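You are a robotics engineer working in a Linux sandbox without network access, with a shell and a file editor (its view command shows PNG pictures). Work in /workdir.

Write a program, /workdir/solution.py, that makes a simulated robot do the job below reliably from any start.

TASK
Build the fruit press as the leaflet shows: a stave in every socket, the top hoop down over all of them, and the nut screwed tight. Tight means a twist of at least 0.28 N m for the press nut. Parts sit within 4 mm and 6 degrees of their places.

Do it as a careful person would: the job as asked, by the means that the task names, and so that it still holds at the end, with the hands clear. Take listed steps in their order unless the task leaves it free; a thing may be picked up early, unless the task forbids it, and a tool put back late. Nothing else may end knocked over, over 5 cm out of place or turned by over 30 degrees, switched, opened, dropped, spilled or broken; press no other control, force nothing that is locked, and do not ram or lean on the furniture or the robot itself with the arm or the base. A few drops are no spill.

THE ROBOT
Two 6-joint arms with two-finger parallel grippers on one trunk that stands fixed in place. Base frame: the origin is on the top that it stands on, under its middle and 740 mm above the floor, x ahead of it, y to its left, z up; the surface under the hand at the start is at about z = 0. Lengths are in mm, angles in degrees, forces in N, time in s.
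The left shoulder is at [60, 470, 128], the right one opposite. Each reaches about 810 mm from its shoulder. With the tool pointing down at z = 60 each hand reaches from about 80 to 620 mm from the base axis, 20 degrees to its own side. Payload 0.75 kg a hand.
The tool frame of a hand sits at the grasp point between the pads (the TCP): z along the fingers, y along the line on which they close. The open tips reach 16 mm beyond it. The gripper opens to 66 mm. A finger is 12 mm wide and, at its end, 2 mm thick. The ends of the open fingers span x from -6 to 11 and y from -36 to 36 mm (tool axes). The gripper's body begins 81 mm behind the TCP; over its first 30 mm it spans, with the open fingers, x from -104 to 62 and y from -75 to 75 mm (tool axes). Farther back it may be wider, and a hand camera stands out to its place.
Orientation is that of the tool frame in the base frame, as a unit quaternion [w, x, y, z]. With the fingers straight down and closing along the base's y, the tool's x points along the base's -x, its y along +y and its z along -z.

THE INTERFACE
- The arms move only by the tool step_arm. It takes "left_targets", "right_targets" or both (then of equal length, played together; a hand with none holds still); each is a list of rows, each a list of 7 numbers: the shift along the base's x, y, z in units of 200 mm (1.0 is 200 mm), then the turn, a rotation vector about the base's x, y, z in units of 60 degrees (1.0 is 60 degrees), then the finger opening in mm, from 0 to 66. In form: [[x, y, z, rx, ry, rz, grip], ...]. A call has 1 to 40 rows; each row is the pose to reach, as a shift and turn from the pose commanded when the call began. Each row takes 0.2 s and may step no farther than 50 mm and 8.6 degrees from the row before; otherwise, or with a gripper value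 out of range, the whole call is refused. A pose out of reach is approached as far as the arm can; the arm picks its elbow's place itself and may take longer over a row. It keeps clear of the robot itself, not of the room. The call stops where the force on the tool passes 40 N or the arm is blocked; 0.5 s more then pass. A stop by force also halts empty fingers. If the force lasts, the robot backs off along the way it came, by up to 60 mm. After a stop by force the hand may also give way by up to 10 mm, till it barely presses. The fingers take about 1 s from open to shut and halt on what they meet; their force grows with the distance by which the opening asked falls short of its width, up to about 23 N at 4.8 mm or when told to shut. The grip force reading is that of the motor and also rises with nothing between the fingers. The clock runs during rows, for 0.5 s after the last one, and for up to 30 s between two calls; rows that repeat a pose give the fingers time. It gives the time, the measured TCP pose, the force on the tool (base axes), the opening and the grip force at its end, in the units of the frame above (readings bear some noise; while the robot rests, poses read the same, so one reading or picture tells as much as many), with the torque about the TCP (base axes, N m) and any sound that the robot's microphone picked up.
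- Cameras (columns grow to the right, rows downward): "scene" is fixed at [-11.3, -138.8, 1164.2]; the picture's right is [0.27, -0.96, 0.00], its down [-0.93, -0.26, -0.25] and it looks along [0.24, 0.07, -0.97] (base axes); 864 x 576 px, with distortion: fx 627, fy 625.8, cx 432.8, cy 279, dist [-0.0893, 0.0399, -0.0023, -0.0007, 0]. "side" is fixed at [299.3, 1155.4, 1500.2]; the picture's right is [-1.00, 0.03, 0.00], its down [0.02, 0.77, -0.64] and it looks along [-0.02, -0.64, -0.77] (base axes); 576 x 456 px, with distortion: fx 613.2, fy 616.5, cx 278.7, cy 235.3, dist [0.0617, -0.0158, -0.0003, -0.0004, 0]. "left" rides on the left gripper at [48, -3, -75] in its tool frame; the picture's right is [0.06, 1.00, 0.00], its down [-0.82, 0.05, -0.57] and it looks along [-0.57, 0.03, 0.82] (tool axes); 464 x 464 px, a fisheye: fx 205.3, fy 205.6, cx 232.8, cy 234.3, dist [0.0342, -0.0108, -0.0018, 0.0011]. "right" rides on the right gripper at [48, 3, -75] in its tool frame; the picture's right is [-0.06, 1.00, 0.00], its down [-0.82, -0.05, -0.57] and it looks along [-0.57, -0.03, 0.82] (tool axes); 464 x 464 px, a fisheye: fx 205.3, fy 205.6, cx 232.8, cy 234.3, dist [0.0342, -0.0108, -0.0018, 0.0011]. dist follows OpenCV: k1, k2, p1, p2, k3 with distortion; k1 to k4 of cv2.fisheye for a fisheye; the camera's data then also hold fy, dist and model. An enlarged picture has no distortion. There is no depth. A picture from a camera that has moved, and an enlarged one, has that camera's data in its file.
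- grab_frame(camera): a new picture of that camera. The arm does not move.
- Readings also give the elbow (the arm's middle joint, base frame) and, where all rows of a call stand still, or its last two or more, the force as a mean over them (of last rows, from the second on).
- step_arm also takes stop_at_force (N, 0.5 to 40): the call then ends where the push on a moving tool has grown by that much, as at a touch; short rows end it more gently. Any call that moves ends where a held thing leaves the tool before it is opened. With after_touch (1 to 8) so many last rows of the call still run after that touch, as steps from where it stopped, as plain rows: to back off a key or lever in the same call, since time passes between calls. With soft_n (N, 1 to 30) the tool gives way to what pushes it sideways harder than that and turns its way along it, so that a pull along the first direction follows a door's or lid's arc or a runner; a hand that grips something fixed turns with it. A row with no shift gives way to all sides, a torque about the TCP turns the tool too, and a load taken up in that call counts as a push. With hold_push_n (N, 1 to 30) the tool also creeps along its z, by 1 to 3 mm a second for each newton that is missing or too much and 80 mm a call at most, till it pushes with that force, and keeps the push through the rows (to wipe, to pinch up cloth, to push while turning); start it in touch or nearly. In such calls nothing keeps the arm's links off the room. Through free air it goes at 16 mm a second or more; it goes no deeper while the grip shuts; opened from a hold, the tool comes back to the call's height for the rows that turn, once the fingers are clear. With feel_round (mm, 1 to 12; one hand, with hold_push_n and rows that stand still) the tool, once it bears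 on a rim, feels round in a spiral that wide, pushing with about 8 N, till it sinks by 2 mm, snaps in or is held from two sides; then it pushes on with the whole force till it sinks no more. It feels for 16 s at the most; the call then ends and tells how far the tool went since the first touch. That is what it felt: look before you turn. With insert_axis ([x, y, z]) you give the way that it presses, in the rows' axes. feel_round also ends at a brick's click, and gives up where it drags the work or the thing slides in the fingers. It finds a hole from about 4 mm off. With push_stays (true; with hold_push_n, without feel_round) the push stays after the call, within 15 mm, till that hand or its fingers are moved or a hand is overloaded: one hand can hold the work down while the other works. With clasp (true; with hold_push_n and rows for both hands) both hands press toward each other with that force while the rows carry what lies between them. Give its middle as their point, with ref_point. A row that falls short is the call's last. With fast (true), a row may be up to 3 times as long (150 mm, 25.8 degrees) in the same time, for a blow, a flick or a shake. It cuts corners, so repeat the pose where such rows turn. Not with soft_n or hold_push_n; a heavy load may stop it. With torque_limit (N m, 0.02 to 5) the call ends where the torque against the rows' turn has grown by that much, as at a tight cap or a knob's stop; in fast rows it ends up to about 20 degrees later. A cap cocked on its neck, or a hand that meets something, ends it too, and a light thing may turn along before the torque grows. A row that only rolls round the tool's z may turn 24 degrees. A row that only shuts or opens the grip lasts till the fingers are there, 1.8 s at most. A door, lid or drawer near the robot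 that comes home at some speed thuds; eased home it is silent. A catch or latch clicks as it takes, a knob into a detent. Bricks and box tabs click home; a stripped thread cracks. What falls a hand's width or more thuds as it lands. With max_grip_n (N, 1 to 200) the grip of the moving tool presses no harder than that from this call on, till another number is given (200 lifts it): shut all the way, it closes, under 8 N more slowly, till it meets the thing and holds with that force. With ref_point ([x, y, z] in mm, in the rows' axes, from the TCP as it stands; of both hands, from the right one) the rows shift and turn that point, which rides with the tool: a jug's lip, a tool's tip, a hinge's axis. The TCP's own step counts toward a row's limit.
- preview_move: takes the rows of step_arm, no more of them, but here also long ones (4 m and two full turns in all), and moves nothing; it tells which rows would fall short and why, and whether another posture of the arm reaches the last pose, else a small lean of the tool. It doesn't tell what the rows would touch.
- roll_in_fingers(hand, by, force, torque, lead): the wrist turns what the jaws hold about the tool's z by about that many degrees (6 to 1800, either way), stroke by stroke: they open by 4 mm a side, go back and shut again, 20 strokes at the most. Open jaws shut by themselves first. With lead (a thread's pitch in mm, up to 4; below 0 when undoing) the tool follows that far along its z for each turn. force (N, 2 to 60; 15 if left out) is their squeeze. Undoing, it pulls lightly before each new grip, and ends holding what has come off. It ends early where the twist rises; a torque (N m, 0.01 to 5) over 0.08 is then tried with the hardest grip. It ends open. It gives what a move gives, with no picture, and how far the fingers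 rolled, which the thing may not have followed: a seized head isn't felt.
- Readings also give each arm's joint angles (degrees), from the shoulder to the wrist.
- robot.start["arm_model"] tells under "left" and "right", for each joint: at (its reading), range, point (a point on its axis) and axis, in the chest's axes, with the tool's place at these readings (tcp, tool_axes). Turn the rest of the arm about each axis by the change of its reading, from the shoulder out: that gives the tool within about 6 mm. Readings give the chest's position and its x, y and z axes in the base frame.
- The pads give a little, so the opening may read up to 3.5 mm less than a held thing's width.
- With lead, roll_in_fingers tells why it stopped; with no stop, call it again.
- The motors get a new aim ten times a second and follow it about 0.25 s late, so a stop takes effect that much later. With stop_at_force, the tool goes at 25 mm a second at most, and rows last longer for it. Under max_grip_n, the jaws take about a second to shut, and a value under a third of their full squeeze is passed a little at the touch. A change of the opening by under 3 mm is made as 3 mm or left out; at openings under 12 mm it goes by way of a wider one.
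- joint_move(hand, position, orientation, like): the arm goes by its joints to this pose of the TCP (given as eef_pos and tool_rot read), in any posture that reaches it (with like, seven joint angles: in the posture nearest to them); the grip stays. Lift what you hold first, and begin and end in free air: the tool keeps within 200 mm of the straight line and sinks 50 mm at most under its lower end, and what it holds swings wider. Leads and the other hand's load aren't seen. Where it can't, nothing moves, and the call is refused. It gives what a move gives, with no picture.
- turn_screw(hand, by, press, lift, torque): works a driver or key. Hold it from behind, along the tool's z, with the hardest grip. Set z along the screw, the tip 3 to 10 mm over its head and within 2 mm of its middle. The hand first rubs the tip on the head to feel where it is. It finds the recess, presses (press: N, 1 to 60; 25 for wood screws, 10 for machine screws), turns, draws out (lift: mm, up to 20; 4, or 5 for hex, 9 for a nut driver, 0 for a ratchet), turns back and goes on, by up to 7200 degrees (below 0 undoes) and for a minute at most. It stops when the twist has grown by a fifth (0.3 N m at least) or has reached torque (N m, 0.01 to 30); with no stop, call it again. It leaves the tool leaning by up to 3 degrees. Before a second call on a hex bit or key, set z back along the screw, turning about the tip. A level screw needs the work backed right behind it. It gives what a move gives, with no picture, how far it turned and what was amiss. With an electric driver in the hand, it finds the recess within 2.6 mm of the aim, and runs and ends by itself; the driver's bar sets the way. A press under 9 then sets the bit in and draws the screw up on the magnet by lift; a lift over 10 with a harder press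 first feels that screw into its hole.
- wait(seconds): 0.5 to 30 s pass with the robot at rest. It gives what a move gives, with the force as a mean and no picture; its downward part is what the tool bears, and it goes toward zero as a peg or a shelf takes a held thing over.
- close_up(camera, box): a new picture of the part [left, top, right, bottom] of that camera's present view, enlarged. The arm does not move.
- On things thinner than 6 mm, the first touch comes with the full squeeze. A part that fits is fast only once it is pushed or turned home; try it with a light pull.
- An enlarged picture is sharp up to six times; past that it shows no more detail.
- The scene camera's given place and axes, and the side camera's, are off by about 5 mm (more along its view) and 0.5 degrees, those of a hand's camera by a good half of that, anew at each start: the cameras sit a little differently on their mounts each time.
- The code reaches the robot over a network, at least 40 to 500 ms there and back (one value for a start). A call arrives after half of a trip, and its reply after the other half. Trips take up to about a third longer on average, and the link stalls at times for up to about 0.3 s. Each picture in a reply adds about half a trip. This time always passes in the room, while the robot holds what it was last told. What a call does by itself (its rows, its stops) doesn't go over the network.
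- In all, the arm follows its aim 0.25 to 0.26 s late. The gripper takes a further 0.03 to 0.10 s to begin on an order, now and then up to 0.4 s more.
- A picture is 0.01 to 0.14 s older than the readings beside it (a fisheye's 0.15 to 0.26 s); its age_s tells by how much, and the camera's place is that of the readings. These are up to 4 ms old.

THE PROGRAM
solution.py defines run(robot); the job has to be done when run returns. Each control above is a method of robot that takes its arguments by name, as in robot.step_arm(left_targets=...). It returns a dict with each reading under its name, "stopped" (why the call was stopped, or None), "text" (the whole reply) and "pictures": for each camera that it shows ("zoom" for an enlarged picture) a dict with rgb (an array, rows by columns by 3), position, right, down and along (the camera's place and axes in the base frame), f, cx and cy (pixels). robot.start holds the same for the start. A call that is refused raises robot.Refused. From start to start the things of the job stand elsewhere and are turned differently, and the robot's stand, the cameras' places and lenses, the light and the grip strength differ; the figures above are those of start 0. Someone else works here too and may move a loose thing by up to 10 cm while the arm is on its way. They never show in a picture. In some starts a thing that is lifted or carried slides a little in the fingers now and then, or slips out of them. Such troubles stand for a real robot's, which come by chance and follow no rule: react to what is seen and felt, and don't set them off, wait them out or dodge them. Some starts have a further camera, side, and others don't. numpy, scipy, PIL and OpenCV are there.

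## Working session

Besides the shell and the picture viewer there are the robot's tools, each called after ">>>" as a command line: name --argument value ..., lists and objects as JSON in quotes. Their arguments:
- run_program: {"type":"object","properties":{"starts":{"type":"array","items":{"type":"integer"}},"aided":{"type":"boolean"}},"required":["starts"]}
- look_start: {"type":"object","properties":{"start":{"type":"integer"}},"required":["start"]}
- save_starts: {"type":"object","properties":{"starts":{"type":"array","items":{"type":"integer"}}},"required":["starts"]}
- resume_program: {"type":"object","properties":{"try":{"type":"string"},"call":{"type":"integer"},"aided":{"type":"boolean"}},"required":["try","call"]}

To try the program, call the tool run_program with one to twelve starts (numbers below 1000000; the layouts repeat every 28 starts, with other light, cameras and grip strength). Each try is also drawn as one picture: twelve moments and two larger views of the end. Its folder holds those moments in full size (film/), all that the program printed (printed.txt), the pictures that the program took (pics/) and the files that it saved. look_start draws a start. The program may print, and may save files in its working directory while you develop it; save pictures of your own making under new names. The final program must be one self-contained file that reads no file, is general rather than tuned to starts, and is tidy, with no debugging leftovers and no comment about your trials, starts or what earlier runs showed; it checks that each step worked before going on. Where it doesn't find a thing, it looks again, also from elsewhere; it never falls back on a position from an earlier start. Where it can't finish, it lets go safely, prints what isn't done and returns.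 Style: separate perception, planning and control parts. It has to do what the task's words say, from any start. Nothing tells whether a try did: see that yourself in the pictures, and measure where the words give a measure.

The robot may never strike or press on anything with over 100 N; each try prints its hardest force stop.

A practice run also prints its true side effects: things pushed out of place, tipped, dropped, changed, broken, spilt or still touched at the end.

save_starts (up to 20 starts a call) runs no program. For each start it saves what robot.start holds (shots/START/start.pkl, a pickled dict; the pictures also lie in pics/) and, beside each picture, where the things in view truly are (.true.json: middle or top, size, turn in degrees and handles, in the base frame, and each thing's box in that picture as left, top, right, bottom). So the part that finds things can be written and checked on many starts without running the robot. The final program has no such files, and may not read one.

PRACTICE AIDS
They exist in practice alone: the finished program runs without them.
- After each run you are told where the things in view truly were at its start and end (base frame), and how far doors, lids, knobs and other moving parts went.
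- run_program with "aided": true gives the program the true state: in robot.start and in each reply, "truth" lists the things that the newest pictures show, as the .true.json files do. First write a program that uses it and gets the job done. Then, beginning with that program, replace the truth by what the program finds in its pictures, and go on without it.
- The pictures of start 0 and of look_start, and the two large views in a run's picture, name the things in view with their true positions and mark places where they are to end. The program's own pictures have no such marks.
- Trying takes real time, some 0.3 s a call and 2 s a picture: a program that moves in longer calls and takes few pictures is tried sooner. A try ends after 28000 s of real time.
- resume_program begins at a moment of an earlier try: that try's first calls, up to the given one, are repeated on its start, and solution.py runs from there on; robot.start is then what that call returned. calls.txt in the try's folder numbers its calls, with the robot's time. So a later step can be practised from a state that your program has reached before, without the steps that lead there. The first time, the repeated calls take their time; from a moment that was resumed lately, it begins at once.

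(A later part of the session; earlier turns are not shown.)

```bash
cd /workdir; ls; wc -l src/*.py; cat src/50_planning.py
```

```text
dev
pics
runs
shots
solution.py
src
start0
v
    30 src/00_head.py
   265 src/10_geometry.py
   166 src/20_parts.py
   136 src/30_kinematics.py
   175 src/40_camera.py
   204 src/42_search.py
   151 src/44_rummage.py
   193 src/50_planning.py
   488 src/52_moves.py
   191 src/60_control.py
   243 src/65_rig.py
   332 src/70_job.py
  2574 total
# =============================================================================
# Planning: free ways for an arm
# =============================================================================

DRAWN_IN = np.array([0.0, -35.0, 95.0, 0.0, 110.0, 0.0])


def skin(solid, spacing):
    """Points spread over a solid's surface."""
    if isinstance(solid, Tube):
        levels = np.linspace(solid.bottom, solid.top, int((solid.top - solid.bottom) / spacing) + 2)
        return np.concatenate([circle(radius, z, int(6.3 * radius / spacing) + 6)
                               for radius in (solid.inner, solid.outer) if radius for z in levels])
    points = []
    for triangle in solid.corners[ConvexHull(solid.corners).simplices]:
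        n = int(norm(triangle - np.roll(triangle, 1, 0)).max() / spacing) + 1
        points.append(np.array([(i, j, n - i - j) for i in range(n + 1) for j in range(n + 1 - i)]) / n @ triangle)
    points = np.concatenate(points)
    return points[np.unique(np.round(points / (0.6 * spacing)), axis=0, return_index=True)[1]]


HAND_BODY = Shape(box((-21, 21), (-77, 77), (-99, -74)), box((-34, 36), (-26, 26), (-135, -85)),
                  box((-22, 22), (-26, 26), (-215, -135)), box((25, 67), (-11, 11), (-92, -69)),
                  Hull([(x, y, z) for y in (-23, 23) for x, z in ((-53, -114), (-98, -92), (-109, -115), (-65, -137), (-34, -125))]))
PAD = np.array([3.4, 0.0, 11.0])
BODY_SKIN = np.concatenate([skin(solid, 11) for solid in HAND_BODY.solids])
FINGER_SKIN = np.concatenate([skin(solid, 4.5) for solid in finger_shape(1).solids])


def hand_skin(opening):
    return np.r_[FINGER_SKIN + np.outer(np.sign(FINGER_SKIN[:, 1]), (0, (opening - 1) / 2, 0)), BODY_SKIN]


@functools.cache
def part_skin(kind):
    return np.concatenate([skin(solid, 8) for solid in kind.shape.solids])


@functools.cache
def footprint(kind):
    """The room on the table that a thing keeps from others."""
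    points = (circle(101, 0, 24) if kind is PRESS else part_skin(kind))[:, :2]
    heights = -15, kind.shape.corners[:, 2].max() + 15
    return Shape(Hull([(*point, z) for point in points[ConvexHull(points).vertices] for z in heights]))


def limb(a, b, radius):
    """A rod from a to b, as a (shape, pose) pair."""
    z = unit(b - a)
    x = unit(np.cross(z, (0.31, 0.9, 0.3)))
    return Shape(Tube(0, radius, -0.6 * radius, norm(b - a) + 0.6 * radius)), pose(a, np.stack([x, np.cross(z, x), z], 1))


def arm_solids(arm, q, opening):
    elbow, tool = arm.linkage.frames(q)[0], arm.calibration.tool(q)
    return [limb(arm.linkage.shoulder, elbow, 55), limb(elbow, carry(tool, UP * -WRIST_TO_TCP), 50),
            (HAND_BODY, tool), (finger_shape(opening), tool)]


def way_off(T):
    """The direction in which the fingers of a tool at T slide off what lies between them: up, unless they close aslant."""
    return unit(UP - T[:3, 1] * T[2, 1]) if T[2, 2] < -0.3 else -T[:3, 2]


def fixtures(shoulder):
    """The robot's body, given one of its shoulders: the camera mast and the feet of the arms."""
    mast = [(Shape(Tube(0, 49, 0, 58), Tube(0, 38, 58, 95)), np.eye(4)), limb(UP * 80, np.array([-180, 0, 680]), 25)]
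    foot = Shape(Tube(0, 106, 0, 9), Tube(0, 66, 0, 80), Tube(0, 52, 80, 150), box((-190, 0), (-55, 55), (0, 60)))
    return mast + [(foot, upright(shoulder[0], side * shoulder[1])) for side in (1, -1)]


def least_gap(points, obstacles, least):
    """How far the points stay from the (shape, pose) pairs, if that is under least."""
    for shape, T in obstacles:
        middle, size = shape.bounds
        near = points[norm(points - carry(T, middle)) < size + max(least, 0)]
        if len(near):
            least = min(least, shape.gap(carry(inverse(T), near)).min())
    return least


def clearance(points, obstacles, radius=0.0):
    """How far balls round the points stay from the obstacles, up to 40 mm.  They may come right down to the table."""
    return least_gap(points, obstacles, min(40.0 + radius, points[:, 2].min() + 8)) - radius


def arm_clearance(arm, q, points, obstacles):
    """The clearance of the forearm and of points that ride with the tool.

    The robot shuns its own body by the commanded pose, so that has to be clear too.
    """
    T, commanded = arm.calibration.tool(q), arm.linkage.tool(q - arm.band(q)[0])
    forearm = np.linspace(arm.linkage.frames(q)[0], carry(T, UP * -WRIST_TO_TCP), 20)
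    gap = min(clearance(carry(T, points), obstacles), clearance(forearm, obstacles, 35))
    return least_gap(carry(commanded, points), arm.body, gap)


def leaning(arm, T, pivot, least=0, elbow=0):
    """The posture for the tool pose, with the hand leant back about the pivot as far as the reach and the elbow's least bend ask."""
    axis = unit(np.cross(T[:3, 3] - arm.linkage.shoulder, UP))
    for lean in range(least, 70, 2):
        q = arm.calibration.joints(nudged(T, np.r_[axis * lean, 0, 0, 0], pivot))
        if arm.linkage.room(q) > (4 if lean else 1) and q[2] > elbow:
            return q, lean
    raise Setback("a pose is out of reach")


def column(arm, q, height, point, slant):
    """Postures from q on that lift a point of the tool, slowly at first, as far as the arm can.

    With a slant the tool also comes in toward the shoulder, after the first 20 mm.
    The elbow stays bent, as with a straight one the joints' friction reads as a large force.
    """
    T = arm.calibration.tool(q)
    inward = (arm.linkage.shoulder - T[:3, 3]) * (1, 1, 0)
    postures, risen, lean = [q], 0.0, 0
    while risen < height:
        risen = min(height, risen + np.clip(0.5 * risen, 5, 25))
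        shift = UP * risen + inward * np.clip(slant * (risen - 20) / norm(inward), 0, 0.4)
        try:
            q, lean = leaning(arm, shifted(T, shift), carry(T, point) + shift, lean, min(46, postures[0][2] - 5))
        except Setback:
            break
        postures.append(q)
    return postures


def unveiling(arm, others):
    """Postures that lift the load till other things no longer hide its end from the hand's camera."""
    postures = column(arm, arm.q, 100, arm.in_hand[:3, 3], 0)
    for count, q in enumerate(postures):
        T = arm.calibration.tool(q)
        view = arm.outlook(T)
        view.screens = []
        if view.hidden(carry(T @ arm.in_hand, arm.load.kind.shape.corners), others).mean() < 0.2:
            return postures[1:count + 1]
    return postures[1:]


def swing(arm, start, goal):
    """Postures between two others, with all joints speeding up and slowing down together."""
    count = int(1.3 * len(arm.linkage.rows_between(start, goal))) + 2
    speeds = np.minimum(np.minimum(np.arange(count), np.arange(count)[::-1]) + 0.7, 2.5)
    return list(start + np.outer(np.cumsum(speeds) / speeds.sum(), goal - start))


def route(arm, goal, points, point, obstacles):
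    """The lowest free way to a posture: up, across and down.  To get round the mast the arm draws in on its way.

    The points, in the tool's frame, cover the hand and what it holds.
    """
    def room(postures):
        return min(arm_clearance(arm, q, points, obstacles) for q in postures)

    ends = arm.q, goal
    lowest = [carry(arm.calibration.tool(q), points)[:, 2].min() for q in ends]
    snug = min(3.0, room(ends) - 1.5)
    ways = []
    for (draws_in, slant), level in itertools.product(((False, 0), (True, 0), (True, 1.2)), (65, 105, 140, 175, 215, 250, 290)):
        up, down = [column(arm, q, level - low, point, slant) for q, low in zip(ends, lowest)]
        via = [DRAWN_IN + (up[-1] + down[-1]) * (0.5, 0, 0, 0, 0, 0.5)] if draws_in else []
        across = [q for a, b in itertools.pairwise([up[-1], *via, down[-1]]) for q in swing(arm, a, b)]
        ways.append((min(room(across) - 20, room(up + down) - snug), room(across), up[1:] + across + down[-2::-1]))
        if ways[-1][0] > 0:
            return ways[-1][2]
    _, gap, way = max(ways, key=lambda way: min(way[1], 25) + way[0])
    if gap < 3:
        raise Setback("there is no free way")
    return way


def way_clear(arm, points, obstacles):
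    """The short shift of the tool that gains most room, for an arm that is hemmed in."""
    def room(shift):
        q = arm.calibration.joints(shifted(arm.tool, shift))
        return arm_clearance(arm, q, points, obstacles) if arm.linkage.room(q) > 0 else -np.inf

    shifts, snug = np.r_[[UP * 30], circle(22, 22), circle(30, 3)], min(room(0 * UP), 5) - 1
    return max((shift for shift in shifts if min(room(shift / 3), room(shift / 1.5)) > snug), key=room, default=0 * UP)


def overlook(arm, point, tilt=0, roll=0, side=0):
    """The posture in which the fingers point at a place from 200 mm higher up."""
    R = (about_z(heading(point - arm.linkage.shoulder)) @ turn((side, 0, 0)) @ about_y(-tilt) @ about_z(roll)
         @ FINGERS_DOWN)
    return leaning(arm, pose(point + R[:, 2] * 200 / R[2, 2], R), point)[0]


def spanner(arm, nut, height, roll=0.0):
    """The posture with the fingers' ends astride the nut's axis, at a height over its underside."""
    point = nut[:3, 3] + UP * height
    R = about_z(heading(point - arm.linkage.shoulder)) @ FINGERS_DOWN
    return np.r_[leaning(arm, pose(point - R @ (0, 0, 6), R), point)[0][:5], roll]
```

```bash
cd /workdir; cat src/52_moves.py
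```

```text
# =============================================================================
# Planning: what stands where, and which arm takes it how
# =============================================================================

RELAY_COST = 10.0
WORK_AREA = (110, 600), (-480, 481)
SAFE_AREA = (20, 590), (-520, 520)
MEETING_POINTS = (260, 0, 400), (360, 0, 400)
BROAD_END = (-98, 23, -92), (-98, -23, -92), (0, 77, -87), (0, -77, -87)


class Grasp:
    """A way to hold a part, width thick there, with the opening to come with.

    The pads meet at the point, with the tool turned by R in the part's frame.
    """

    def __init__(self, point, R, width, gape, cost):
        self.tool = pose(np.asarray(point, float) - R @ PAD, R)
        self.width, self.gape, self.release, self.cost = width, gape, min(width + 8, gape), cost


def grasps(point, width, gape, sides, tilts):
    """Grasps from above that close along the given headings.  With a positive tilt the hand leans back to its camera's side."""
    return [Grasp(point, about_z(side - 90) @ about_y(-tilt) @ FINGERS_DOWN, width, gape, abs(tilt - 5) / (12 if tilt >= 0 else 8))
            for side in sides for tilt in tilts]


def pinches(point, axis, width, angles, short=0.0, cost=3.0, slack=16.0):
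    """Grasps that close along an axis, coming from these angles round it and stopping a little short of the point."""
    frame = {"x": about_z(-90), "y": np.eye(3), "z": turn((90, 0, 0)) @ about_y(90)}[axis]
    tools = [frame @ about_y(angle) @ about_z(roll) @ FINGERS_DOWN for angle in angles for roll in (0, 180)]
    return [Grasp(point - R[:, 2] * short, R, width, min(width + slack, 66), cost) for R in tools]


GRASPS = {
    STRAINER: grasps((0, 0, 10.5), 28, 56, [90], (-20, 0, 10, 20, 30)),
    LOWER_HOOP: grasps((67, 0, 12), 3.2, 28, [0, 180], (0, 10, 20, 30, 40)),
    STAVE: grasps((0, 0, STAVE_LENGTH - 11), 10, 26, [0], (-50, -20, -10, 0, 10, 20, 30, 40, 50))
    + grasps((0, 0, STAVE_LENGTH - 7), 28, 44, [90], (20, 35))
    + grasps((2, 0, STAVE_LENGTH - 11), 28, 46, [90], (-60, -50))
    + grasps((-2, 0, STAVE_LENGTH - 11), 28, 46, [90], (50, 60)),
    TOP_HOOP: grasps((58.4, 0, 10), 20, 46, [0, 180], (0, 10, 20, 30, 40)),
    PLATE: grasps((0, 0, 20), 42, 66, [90], (-20, 0, 10, 20, 30)),
    BLOCK: grasps((0, 0, 31), 40, 66, [90], range(-40, 41, 10)),
    WASHER: grasps((0, 0, 6.5), 38, 62, [90], (-30, -15, 0, 10, 20, 30)),
    NUT: grasps((0, 0, 13), 32, 60, [90], range(-30, 31, 10)) + grasps((0, 0, 13), 32, 60, [60, 120], (-20, 0, 20)),
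}
QUARTER_ROUND, HALF_ROUND, ASLANT = range(0, 91, 15), range(0, 181, 15), range(-60, 61, 20)
PINCHES = {
    STRAINER: pinches((0, 0, 10), "y", 28, (0, 15, 30, 45), 1) + pinches((38, 0, 1.5), "z", 3, ASLANT)
    + pinches((25, 0, 0), "x", 42, (170, 180, 190), 1, cost=5, slack=9),
    LOWER_HOOP: pinches((67, 0, 12), "x", 3.2, range(-45, 46, 15), slack=22) + pinches((67, 0, 10), "z", 20, ASLANT, -2),
    STAVE: [grasp for z, cost in ((55, 3), (78, 3.5), (101, 4)) for axis, width in (("x", 10), ("y", 28))
            for grasp in pinches((0, 0, z), axis, width, QUARTER_ROUND, 1.5, cost)],
    TOP_HOOP: pinches((58.4, 0, 9.5), "x", 20, (-35, -18, 0, 18, 35, 145, 162, 180, 198, 215), slack=24)
    + pinches((60, 0, 9.5), "z", 19, ASLANT),
    PLATE: pinches((0, 0, 19), "y", 42, (0, 15, 30, 45), 1, slack=24) + pinches((36, 0, 6), "z", 12, ASLANT)
    + pinches((24.5, 0, 0), "x", 40, (170, 180, 190), 0.5, cost=5, slack=9),
    BLOCK: pinches((0, 0, 19.5), "y", 40, QUARTER_ROUND, 8, slack=22) + pinches((0, 0, 19.5), "z", 39, QUARTER_ROUND, 10, slack=22),
    WASHER: pinches((0, 0, 4.5), "y", 38, QUARTER_ROUND, 1.5) + pinches((12, 0, 4.5), "z", 9, [0]),
    NUT: pinches((0, 0, 11), "y", 32, HALF_ROUND, 5, slack=24) + pinches((0, 0, 11), "z", 22, (60, 90, 120), 8),
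}


class Thing:
    """A thing with its pose, if that is known, and the seat that it is at, if any."""

    def __init__(self, kind, seat=None):
        self.kind, self.seat = kind, seat
        self.pose = self.last_pose = None
        self.fitted = self.handled = False

    @property
    def is_astray(self):
        """Whether it has fallen over, or onto something."""
        return not self.seat and not (is_upright(self.pose) and self.pose[2, 3] < 12)


class Seat:
    """A place for a part on the press or a rack, or else on the table.  From the height entry on, its way down is guided."""

    def __init__(self, kind, base, offset, entry=0.0):
        self.kind, self.base, self.offset = kind, base, offset
        self.depth = entry - offset[2, 3]
        self.on_spindle = entry == SPINDLE_TOP
        self.period = 0 if kind is NUT or not base else kind.period

    @property
    def pose(self):
        return self.base.pose @ self.offset if self.base else self.offset

    @property
    def poses(self):
        """The poses in which a part may be left here."""
        if self.base or is_upright(self.offset):
            return turned(self.pose, self.period)
        return [nudged(T, (0, 0, yaw, 0, 0, 0), self.kind.middle(T))
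                for T in turned(self.offset, self.kind.period or 360) for yaw in (0, 180)]

    def misfit(self, T):
        """How far a pose is off this seat: above 1 it does not sit properly."""
        off = inverse(self.pose) @ T
        yaw = wrap(yaw_of(off), self.period) if self.period else 0
        side = norm(self.kind.middle(off)[:2])
        return max(side / 4, off[2, 3] / 4.5, lean_of(off) / (4.5 if self.kind is STAVE else 3), abs(yaw) / 3.5)

    def holds(self, T):
        """Whether a part at this pose has passed the entry."""
        off = inverse(self.pose) @ T
        return norm(off[:2, 3]) < 5 and -15 < off[2, 3] < max(self.depth - 5, 4) and lean_of(off) < 15


def leaflet_steps(press):
    """The seats, step by step."""
    def seat(kind, z, entry=SPINDLE_TOP, yaw=0.0, radius=0.0):
        return Seat(kind, press, upright(0, 0, z, yaw) @ upright(radius, 0), entry)

    staves = [seat(STAVE, FLOOR, SOCKET_TOP + 2, 36 * k, STAVE_CIRCLE) for k in range(-2, 8)]
    return [[seat(STRAINER, FLOOR)], [seat(LOWER_HOOP, 62, COLLAR_TOP + 1)], staves[:5], staves[5:],
            [seat(TOP_HOOP, 134.5, FLOOR + STAVE_LENGTH)], [seat(PLATE, 55)], [seat(BLOCK, 80, yaw=90)], [seat(BLOCK, 119)],
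            [seat(WASHER, 158)], [seat(NUT, THREAD_START)]]


class World:
    """What is known of the things on the table."""

    def __init__(self, arms):
        self.arms = arms
        self.fixed = arms[0].body
        self.things = [Thing(kind) for kind in STOCK]
        self.press = self.things[0]
        self.steps = leaflet_steps(self.press)
        self.seats = [seat for step in self.steps for seat in step]
        self.mishaps = collections.Counter()

    def other(self, arm):
        return self.arms[arm is self.arms[0]]

    def place(self, thing, T):
        """Notes where a thing stands.  A rack that is newly found brings its staves."""
        if thing.kind is RACK:
            thing.kind = EMPTY_RACK
            for x in RACK_SLOTS:
                self.seats.append(Seat(STAVE, thing, upright(x, 0, RACK_FLOOR), RACK_TOP))
                self.things.append(Thing(STAVE, self.seats[-1]))
        elif thing.kind is EMPTY_RACK and thing.pose is None:
            T = max(turned(T, 180), key=lambda U: U[:3, 0] @ thing.last_pose[:3, 0])
        for rider in self.riders(thing):
            rider.pose = T @ (rider.seat.offset if rider.pose is None else inverse(thing.pose) @ rider.pose)
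        thing.pose = T

    def place_fallen(self, thing, T):
        """Notes where a part has come to rest: in a seat, or else on top of what bears it."""
        T = thing.kind.righted(T)
        thing.seat = next((seat for seat in self.vacant(thing.kind) if seat.holds(T)), None)
        points, obstacles = carry(T, part_skin(thing.kind)), self.obstacles(thing)
        rise = next((rise for rise in range(9) if thing.seat or clearance(points + UP * rise, obstacles) > -1), 0)
        thing.pose = shifted(T, UP * rise)

    def lose(self, thing):
        """Forgets where a thing is, along with what it carries."""
        for other in [thing, *self.riders(thing)]:
            other.last_pose, other.pose = other.pose, None
        thing.seat = None

    def riders(self, base):
        return [thing for thing in self.things if thing.seat and thing.seat.base is base]

    def missing(self, *kinds):
        return [thing for thing in self.things if thing.pose is None and not thing.seat and thing.kind in kinds]

    def outline(self, thing):
        """The shape by which a thing shows in a picture, and what may hide it."""
        staves = [rider for rider in self.riders(thing) if rider.kind is STAVE and (rider.fitted or thing is not self.press)]
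        if thing.kind is EMPTY_RACK:
            shape = rack_shape(tuple(stave.seat.offset[0, 3] for stave in staves))
        elif staves:
            shape = press_shape(tuple(yaw_of(stave.seat.offset) for stave in staves))
        else:
            shape = thing.kind.shape
        return shape, self.obstacles(thing, *staves)

    def known(self, *without):
        return [thing for thing in self.things if thing.pose is not None and thing not in without]

    def standing(self, *without):
        return [(thing.kind.shape, thing.pose) for thing in self.known(*without)]

    def obstacles(self, *without):
        return self.fixed + self.standing(*without)

    def has_room(self, kind, T):
        """Whether a thing could stand there beside those that are known."""
        taken = [(footprint(thing.kind), thing.pose) for thing in self.known() if is_upright(thing.pose)]
        return clearance(carry(T, np.r_[thinned(part_skin(kind), 200), [UP]]), self.fixed + taken) > -8

    def could_lie(self, kind, T):
        """Whether a lost part could be at this pose: borne by something, and not sunk into it."""
        points, obstacles = carry(T, part_skin(kind)), self.obstacles()
        gaps = np.min([shape.gap(carry(inverse(U) @ T, kind.shape.core)) for shape, U in obstacles], axis=0)
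        is_borne = -12 < points[:, 2].min() and min(points[:, 2].min(), clearance(points, obstacles)) < 12
        return is_borne and np.median(gaps) > -1.5

    def is_blocked(self, seat, *without):
        """Whether a fallen part lies in the way down to a seat."""
        way = [carry(seat.pose, part_skin(seat.kind)) + UP * rise for rise in np.arange(0, max(seat.depth, 0) + 30, 5)]
        strays = [(thing.kind.shape, thing.pose) for thing in self.known(*without) if thing.is_astray]
        return clearance(np.concatenate(way), strays) < 1

    def occupant(self, seat):
        return next((thing for thing in self.things if thing.seat is seat), None)

    def filled(self, seat):
        return any(thing.seat is seat and thing.fitted for thing in self.things)

    def vacant(self, kind):
        return [seat for seat in self.seats if seat.kind is kind and seat.base.pose is not None and not self.occupant(seat)]


class Stance:
    """One way to have a part in the hand at some place: its pose, turned as suits the arm, and how far short the hand stops."""

    def __init__(self, cost=np.inf, T=None, drop=0.0):
        self.cost, self.pose, self.drop = cost, T, drop


def strain(arm, T):
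    """How awkward a tool pose is for the arm.  A sharply bent elbow or the hand's broad end may meet the shoulder."""
    q = arm.calibration.joints(T) if T[2, 2] < -0.3 or T[2, 3] > 300 else None
    room = arm.linkage.room(q)
    if room < 3:
        return np.inf
    crowding = max(0, q[2] - 152) / 2 + max(0, 130 - norm(carry(T, BROAD_END) - arm.linkage.shoulder).min()) / 5
    return 20 / room + crowding + (q[3] / 50) ** 2 + (q[5] / 100) ** 2


def best_stance(arm, poses, G, rise, opening, obstacles, drops=(0,), checks=(0,)):
    """The easiest stance with the tool at G in a part at one of the poses, from which it can go straight up by rise.

    The hand has to be clear there, and so far off it as the checks tell.
    """
    strains = [strain(arm, T @ G) for T in poses]
    strains = [max(low, strain(arm, shifted(T @ G, UP * rise))) if low < np.inf else low for low, T in zip(strains, poses)]
    points, best = hand_skin(opening), Stance()
    for i in np.argsort(strains):
        for drop in drops:
            if strains[i] + drop / 25 >= best.cost:
                break
            T = shifted(poses[i] @ G, UP * drop)
            postures = [arm.calibration.joints(shifted(T, way_off(T) * distance)) for distance in checks]
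            gap = min(0 if q is None else arm_clearance(arm, q, points, obstacles) for q in postures)
            cost = strains[i] + drop / 25 + max(0, 7 - gap) ** 2 / 8
            if gap > 1.5 and cost < best.cost:
                best = Stance(cost, poses[i], drop)
    return best


def takings(world, thing, T, choice=GRASPS):
    """For each arm and grasp with which a part can be taken from the pose T, the stance to do it in."""
    obstacles, poses, checks = world.obstacles(thing), thing.kind.alike(T), (0,) if thing.seat else (0, 20, 45)
    stances = {(arm, grasp): best_stance(arm, poses, grasp.tool, 35, grasp.gape, obstacles, checks=checks)
               for arm in world.arms for grasp in choice[thing.kind]}
    return {way: stance for way, stance in stances.items() if stance.cost < np.inf}


def ease(world, thing, T):
    """What it costs at the least to take a part from the pose T in a way in which it can be fitted."""
    return min([np.inf] + [stance.cost for stance in takings(world, thing, T).values()])


def leaving(arm, seat, G, opening, obstacles, poses=None):
    """The stance in which to leave a part at a seat.  Along a guide it may slide the last of the way by itself."""
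    drops = np.arange(0, max(min(seat.depth - 9, 75), 5) + 1, 6 if seat.depth > 30 else 2.5) if seat.base else (0,)
    return best_stance(arm, poses or seat.poses, G, max(35, seat.depth + 10), opening, obstacles, drops)


def leavings(world, seat, *without):
    """A function that gives, for an arm and a grasp, the stance in which to leave a part at a seat."""
    obstacles = world.obstacles(world.occupant(seat), *without)
    if world.is_blocked(seat, *without):
        return lambda arm, grasp: Stance()
    return functools.cache(lambda arm, grasp: leaving(arm, seat, grasp.tool, grasp.release, obstacles))


def way_out(world, arm):
    """The level shift that brings the load out from under what overhangs it."""
    def room(shift):
        return min(clearance(points + shift + UP * 6, obstacles), 5)

    points, obstacles = np.r_[carry(arm.load_pose, part_skin(arm.load.kind)), carry(arm.tool, hand_skin(arm.width))], world.obstacles()
    shifts, snug = np.concatenate([np.zeros((1, 3))] + [circle(length, 0) for length in (12, 24, 36, 48)]), room(0) - 2
    return next(shift for shift in sorted(shifts, key=lambda shift: norm(shift) / 12 - room(shift))
                if all(room(shift * share) > snug for share in (0.2, 0.4, 0.6, 0.8)))


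def best_overlook(world, kind, T):
    """The arm and posture from which a thing at the pose T shows best."""
    point, obstacles, options = kind.middle(T), world.obstacles(), []
    for arm, tilt, roll, side in itertools.product(world.arms, (0, 25), (0, 80, -80), (0, 20, -20)):
        with contextlib.suppress(Setback):
            q = overlook(arm, point, tilt, roll, side)
            if arm_clearance(arm, q, hand_skin(66), obstacles) > 15:
                shown = len(visible_edges(arm.outlook(arm.calibration.tool(q)), kind.shape, T, obstacles)[0])
                options.append((shown - 5 * strain(arm, arm.calibration.tool(q)) - abs(side) / 2, arm, q))
    if not options:
        raise Setback(f"no hand can get over the {kind.name}")
    return max(options, key=lambda option: option[0])[1:]


def vantage(world, arm, T):
    """The tool pose near T from which the press and the top of its spindle show best past the hand and its load."""
    def worth(U):
        view, top = arm.outlook(U), carry(world.press.pose, circle(9, SPINDLE_TOP))
        clear = (view.shows(view.pixels(top), 15) & ~view.hidden(top)).mean()
        return len(visible_edges(view, PRESS.shape, world.press.pose, world.standing(world.press))[0]) + 600 * clear

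    ahead = unit(T[:3, 0] * (1, 1, 0))
    shifts = [-ahead * a + np.cross(ahead, UP) * b for a in (0, 25, 40, 55) for b in (-50, -25, 0, 25, 50)]
    return shifted(T, max(shifts, key=lambda shift: worth(shifted(T, shift)) - 3 * norm(shift)))


class Move:
    """The cheapest way to carry a thing to a seat with one arm and one grasp."""

    def __init__(self, world, thing, seat, takes, leaves):
        self.thing, self.seat, self.cost = thing, seat, np.inf
        costs = {way: take.cost + way[1].cost + 2 * world.mishaps[way] for way, take in takes.items()}
        for way in sorted(costs, key=costs.get):
            if costs[way] < self.cost and costs[way] + leaves(*way).cost < self.cost:
                self.arm, self.grasp = way
                self.cost, self.take, self.leave = costs[way] + leaves(*way).cost, takes[way], leaves(*way)


def table_seats(world, thing, R, arms):
    """Free places on the table for a part that is turned by R; those that these arms reach best."""
    kind, obstacles = thing.kind, world.obstacles(thing)
    radius, middle = kind.shape.bounds[1], R @ kind.shape.bounds[0]
    offset = np.r_[-middle[:2], -(part_skin(kind) @ R[2]).min()]
    probe = np.r_[circle(radius, 12, 24), circle(radius / 2, 12)]
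    spots = sorted(table_grid(*WORK_AREA, 30).reshape(-1, 3),
                   key=lambda spot: sum(abs(norm((spot - arm.linkage.shoulder)[:2]) - 380) ** 3 for arm in arms))
    free = (spot for spot in spots if clearance(spot + probe, obstacles) > 19.9)
    return [Seat(kind, None, upright(*spot, yaw) @ pose(offset, R))
            for spot in itertools.islice(free, 0, 12, 2) for yaw in range(0, 1 if is_upright(R) else 180, 36)]


def relay(world, thing, seat, takes, leaves):
    """The first of the cheapest two moves that bring a thing to a seat by way of another place, and their cost."""
    ends = [min(takes, key=lambda way: takes[way].cost), min(itertools.product(world.arms, GRASPS[thing.kind]), key=lambda way: leaves(*way).cost)]
    options = [(None, np.inf)]
    for station in world.vacant(STAVE) if thing.kind is STAVE else table_seats(world, thing, np.eye(3), [arm for arm, _ in ends]):
        first = Move(world, thing, station, takes, leavings(world, station, thing))
        if station is not seat and first.cost < np.inf:
            second = Move(world, thing, seat, takings(world, thing, first.leave.pose), leaves)
            options.append((first, first.cost + second.cost + RELAY_COST / 2))
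    return min(options, key=lambda option: option[1])


def rescue(world, thing):
    """The move that lays a fallen part on the bare table, if possible so that it is then easy to take, and its cost."""
    takes, best = takings(world, thing, thing.pose, PINCHES), (None, np.inf)
    for (rank, R), arm in itertools.product(enumerate(thing.kind.rests), world.arms):
        own = {way: take for way, take in takes.items() if way[0] is arm}
        for station in table_seats(world, thing, R, [arm]) if own else ():
            move = Move(world, thing, station, own, leavings(world, station, thing))
            if move.cost + RELAY_COST * (0.5 + rank) < best[1] and norm((station.pose - thing.pose)[:3, 3]) > 60:
                onward = min(ease(world, thing, move.leave.pose), 3 * RELAY_COST)
                best = min(best, (move, move.cost + RELAY_COST * (0.5 + rank) + onward), key=lambda option: option[1])
    passed = [(swap, swap.cost + RELAY_COST * 1.5) for swap in swaps(world, thing, takes)] if len(thing.kind.flips) == 1 else []
    return min([best] + passed, key=lambda option: option[1])


class Swap:
    """A move that takes a part and passes it to the other hand, which holds it from its top."""

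    def __init__(self, cost, thing, way, take):
        self.cost, self.thing, self.take = cost, thing, take
        self.arm, self.grasp = way


def meeting(world, giver, kind, G, width):
    """How a part that is held with the tool at G is best passed on: the cost, the giver's posture, the other's grasp and stance."""
    taker = world.other(giver)
    facing = heading(taker.linkage.shoulder - giver.linkage.shoulder)
    poses = [pose(point, about_z(facing + yaw) @ about_y(90 + pitch) @ about_z(spin))
             for point in MEETING_POINTS for yaw in (-25, 0, 25) for pitch in (-25, 0, 25) for spin in range(0, 360, 30)]
    strains = {i: strain(giver, T @ G) for i, T in enumerate(poses)}
    best = np.inf, None, None, None
    for i in sorted(strains, key=strains.get)[:40]:
        if strains[i] >= best[0]:
            break
        q = giver.calibration.joints(poses[i] @ G)
        obstacles = world.obstacles() + arm_solids(giver, q, width + 10)
        for grasp in GRASPS[kind]:
            stance = best_stance(taker, turned(poses[i], kind.period or 30), grasp.tool, 0, grasp.gape, obstacles, checks=(0, 30))
            if strains[i] + grasp.cost + stance.cost < best[0]:
                best = strains[i] + grasp.cost + stance.cost, q, grasp, stance
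    return best


def swaps(world, thing, takes):
    costs = {way: take.cost + way[1].cost + 2 * world.mishaps[way] for way, take in takes.items()}
    for arm, grasp in sorted(costs, key=costs.get)[:6]:
        if meeting(world, arm, thing.kind, grasp.tool, grasp.width)[0] < np.inf:
            yield Swap(costs[arm, grasp], thing, (arm, grasp), takes[arm, grasp])
            return


class Shove:
    """A push with shut fingers: the tool starts at G in the thing's frame and goes by the shift."""

    def __init__(self, cost, way, thing, G, shift):
        self.cost, self.thing, self.G, self.shift = cost, thing, G, shift
        self.arm, self.way = way[0], way


def shoves(world, thing):
    """The pushes that bring a part from where it cannot be taken to where it can."""
    obstacles, body = world.obstacles(thing), carry(thing.pose, part_skin(thing.kind))
    middle, snug = body.mean(0), min(4.0, clearance(body, obstacles)) - 1
    tools = [about_z(aside) @ about_y(-28) @ about_z(roll) @ FINGERS_DOWN
             for aside in (-55, -30, 0, 30, 55) for roll in range(0, 360, 30)]
    height = max(5.0, body[:, 2].max() / 3)
    long_side = heading(np.linalg.eigh(np.cov(body[:, :2].T))[1][:, 1])
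    yaws = [yaw for yaw in range(0, 360, 15) if not thing.kind.period or abs(wrap(yaw, 90)) < 20]
    for yaw, length in itertools.product(yaws, (55, 85)):
        line = upright(*middle[:2], 0, long_side + yaw)
        shift, points = line[:3, 0] * length, carry(inverse(line), body)
        met = points[(np.abs(points[:, 1]) < 6) & (points[:, 2] > 4), 0]
        if (not len(met) or not all(low < value < high for value, (low, high) in zip(middle + shift, SAFE_AREA))
                or min(clearance(body + shift * share, obstacles) for share in (0.25, 0.5, 0.75, 1)) < snug):
            continue
        onward = ease(world, thing, shifted(thing.pose, shift))
        shift = line[:3, 0] * (length + 12)
        for arm, R in itertools.product(world.arms, tools) if onward < RELAY_COST else ():
            G = pose(np.array([met.min() - 12, 0, height]) - R @ (PAD[0], 0, 16), R)
            cost = onward + length / 100 + best_stance(arm, [line], G, 35, 0, world.obstacles(), checks=(0, 25, 50)).cost
            for share in (0.35, 0.7, 1) if cost < np.inf else ():
                cost += best_stance(arm, [shifted(line, shift * share)], G, 35, 0, obstacles).cost
            if cost < np.inf:
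                way = arm, heading(shift) // 20
                yield Shove(cost + 2 * world.mishaps[way], way, thing, inverse(thing.pose) @ line @ G, shift)


def loose(world, seats):
    """The parts that could fill these seats, by groups: what sits badly in one of them or has fallen goes first."""
    things = [thing for thing in world.known() if thing.kind is seats[0].kind and not thing.fitted]
    misfits = [thing for thing in things if thing.seat in seats]
    groups = [[thing] for thing in things if thing.is_astray] + [[thing for thing in things if not thing.is_astray]]
    return [misfits] if misfits else [group for group in groups if group]


def direct_move(world, seat, takes, leaves):
    return min((Move(world, thing, seat, takes[thing], leaves) for thing in takes), key=lambda move: move.cost)


def hardest(world, seats):
    """The seat to fill next: the hardest, while there is most choice of parts and of places to hand them over."""
    takes = {thing: takings(world, thing, thing.pose) for group in loose(world, seats) for thing in group if len(seats) > 1}
    return max(seats, key=lambda seat: direct_move(world, seat, takes, leavings(world, seat)).cost) if takes else seats[0]


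def moves_toward(world, seat, things):
    """Moves that bring one of the things to the seat or else make that possible, each with its cost in all."""
    takes = {thing: takings(world, thing, thing.pose) for thing in things}
    leaves = leavings(world, seat, *[thing for thing in things if thing.is_astray])
    move = direct_move(world, seat, takes, leaves)
    options = [(move, move.cost)]
    if move.cost > RELAY_COST:
        thing = min(takes, key=lambda thing: min([np.inf] + [take.cost + way[1].cost for way, take in takes[thing].items()]))
        if takes[thing]:
            options.append(relay(world, thing, seat, takes[thing], leaves))
        if thing.is_astray and min(cost for _, cost in options) > 2.5 * RELAY_COST:
            options.append(rescue(world, thing))
    return options


def next_move(world, seat):
    """What to do next toward filling the seat.  A part is shoved only if none can be taken."""
    groups = loose(world, [seat])
    unseated = [thing for group in groups for thing in group if not thing.seat]
    for options in itertools.chain((moves_toward(world, seat, group) for group in groups),
                                   ([(shove, shove.cost) for shove in shoves(world, thing)] for thing in unseated)):
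        move, cost = min(options, key=lambda option: option[1], default=(None, np.inf))
        if cost < np.inf:
            return move
    raise Impasse(f"no arm can bring a {seat.kind.name} to its place" if groups else f"no {seat.kind.name} is to be seen")
```

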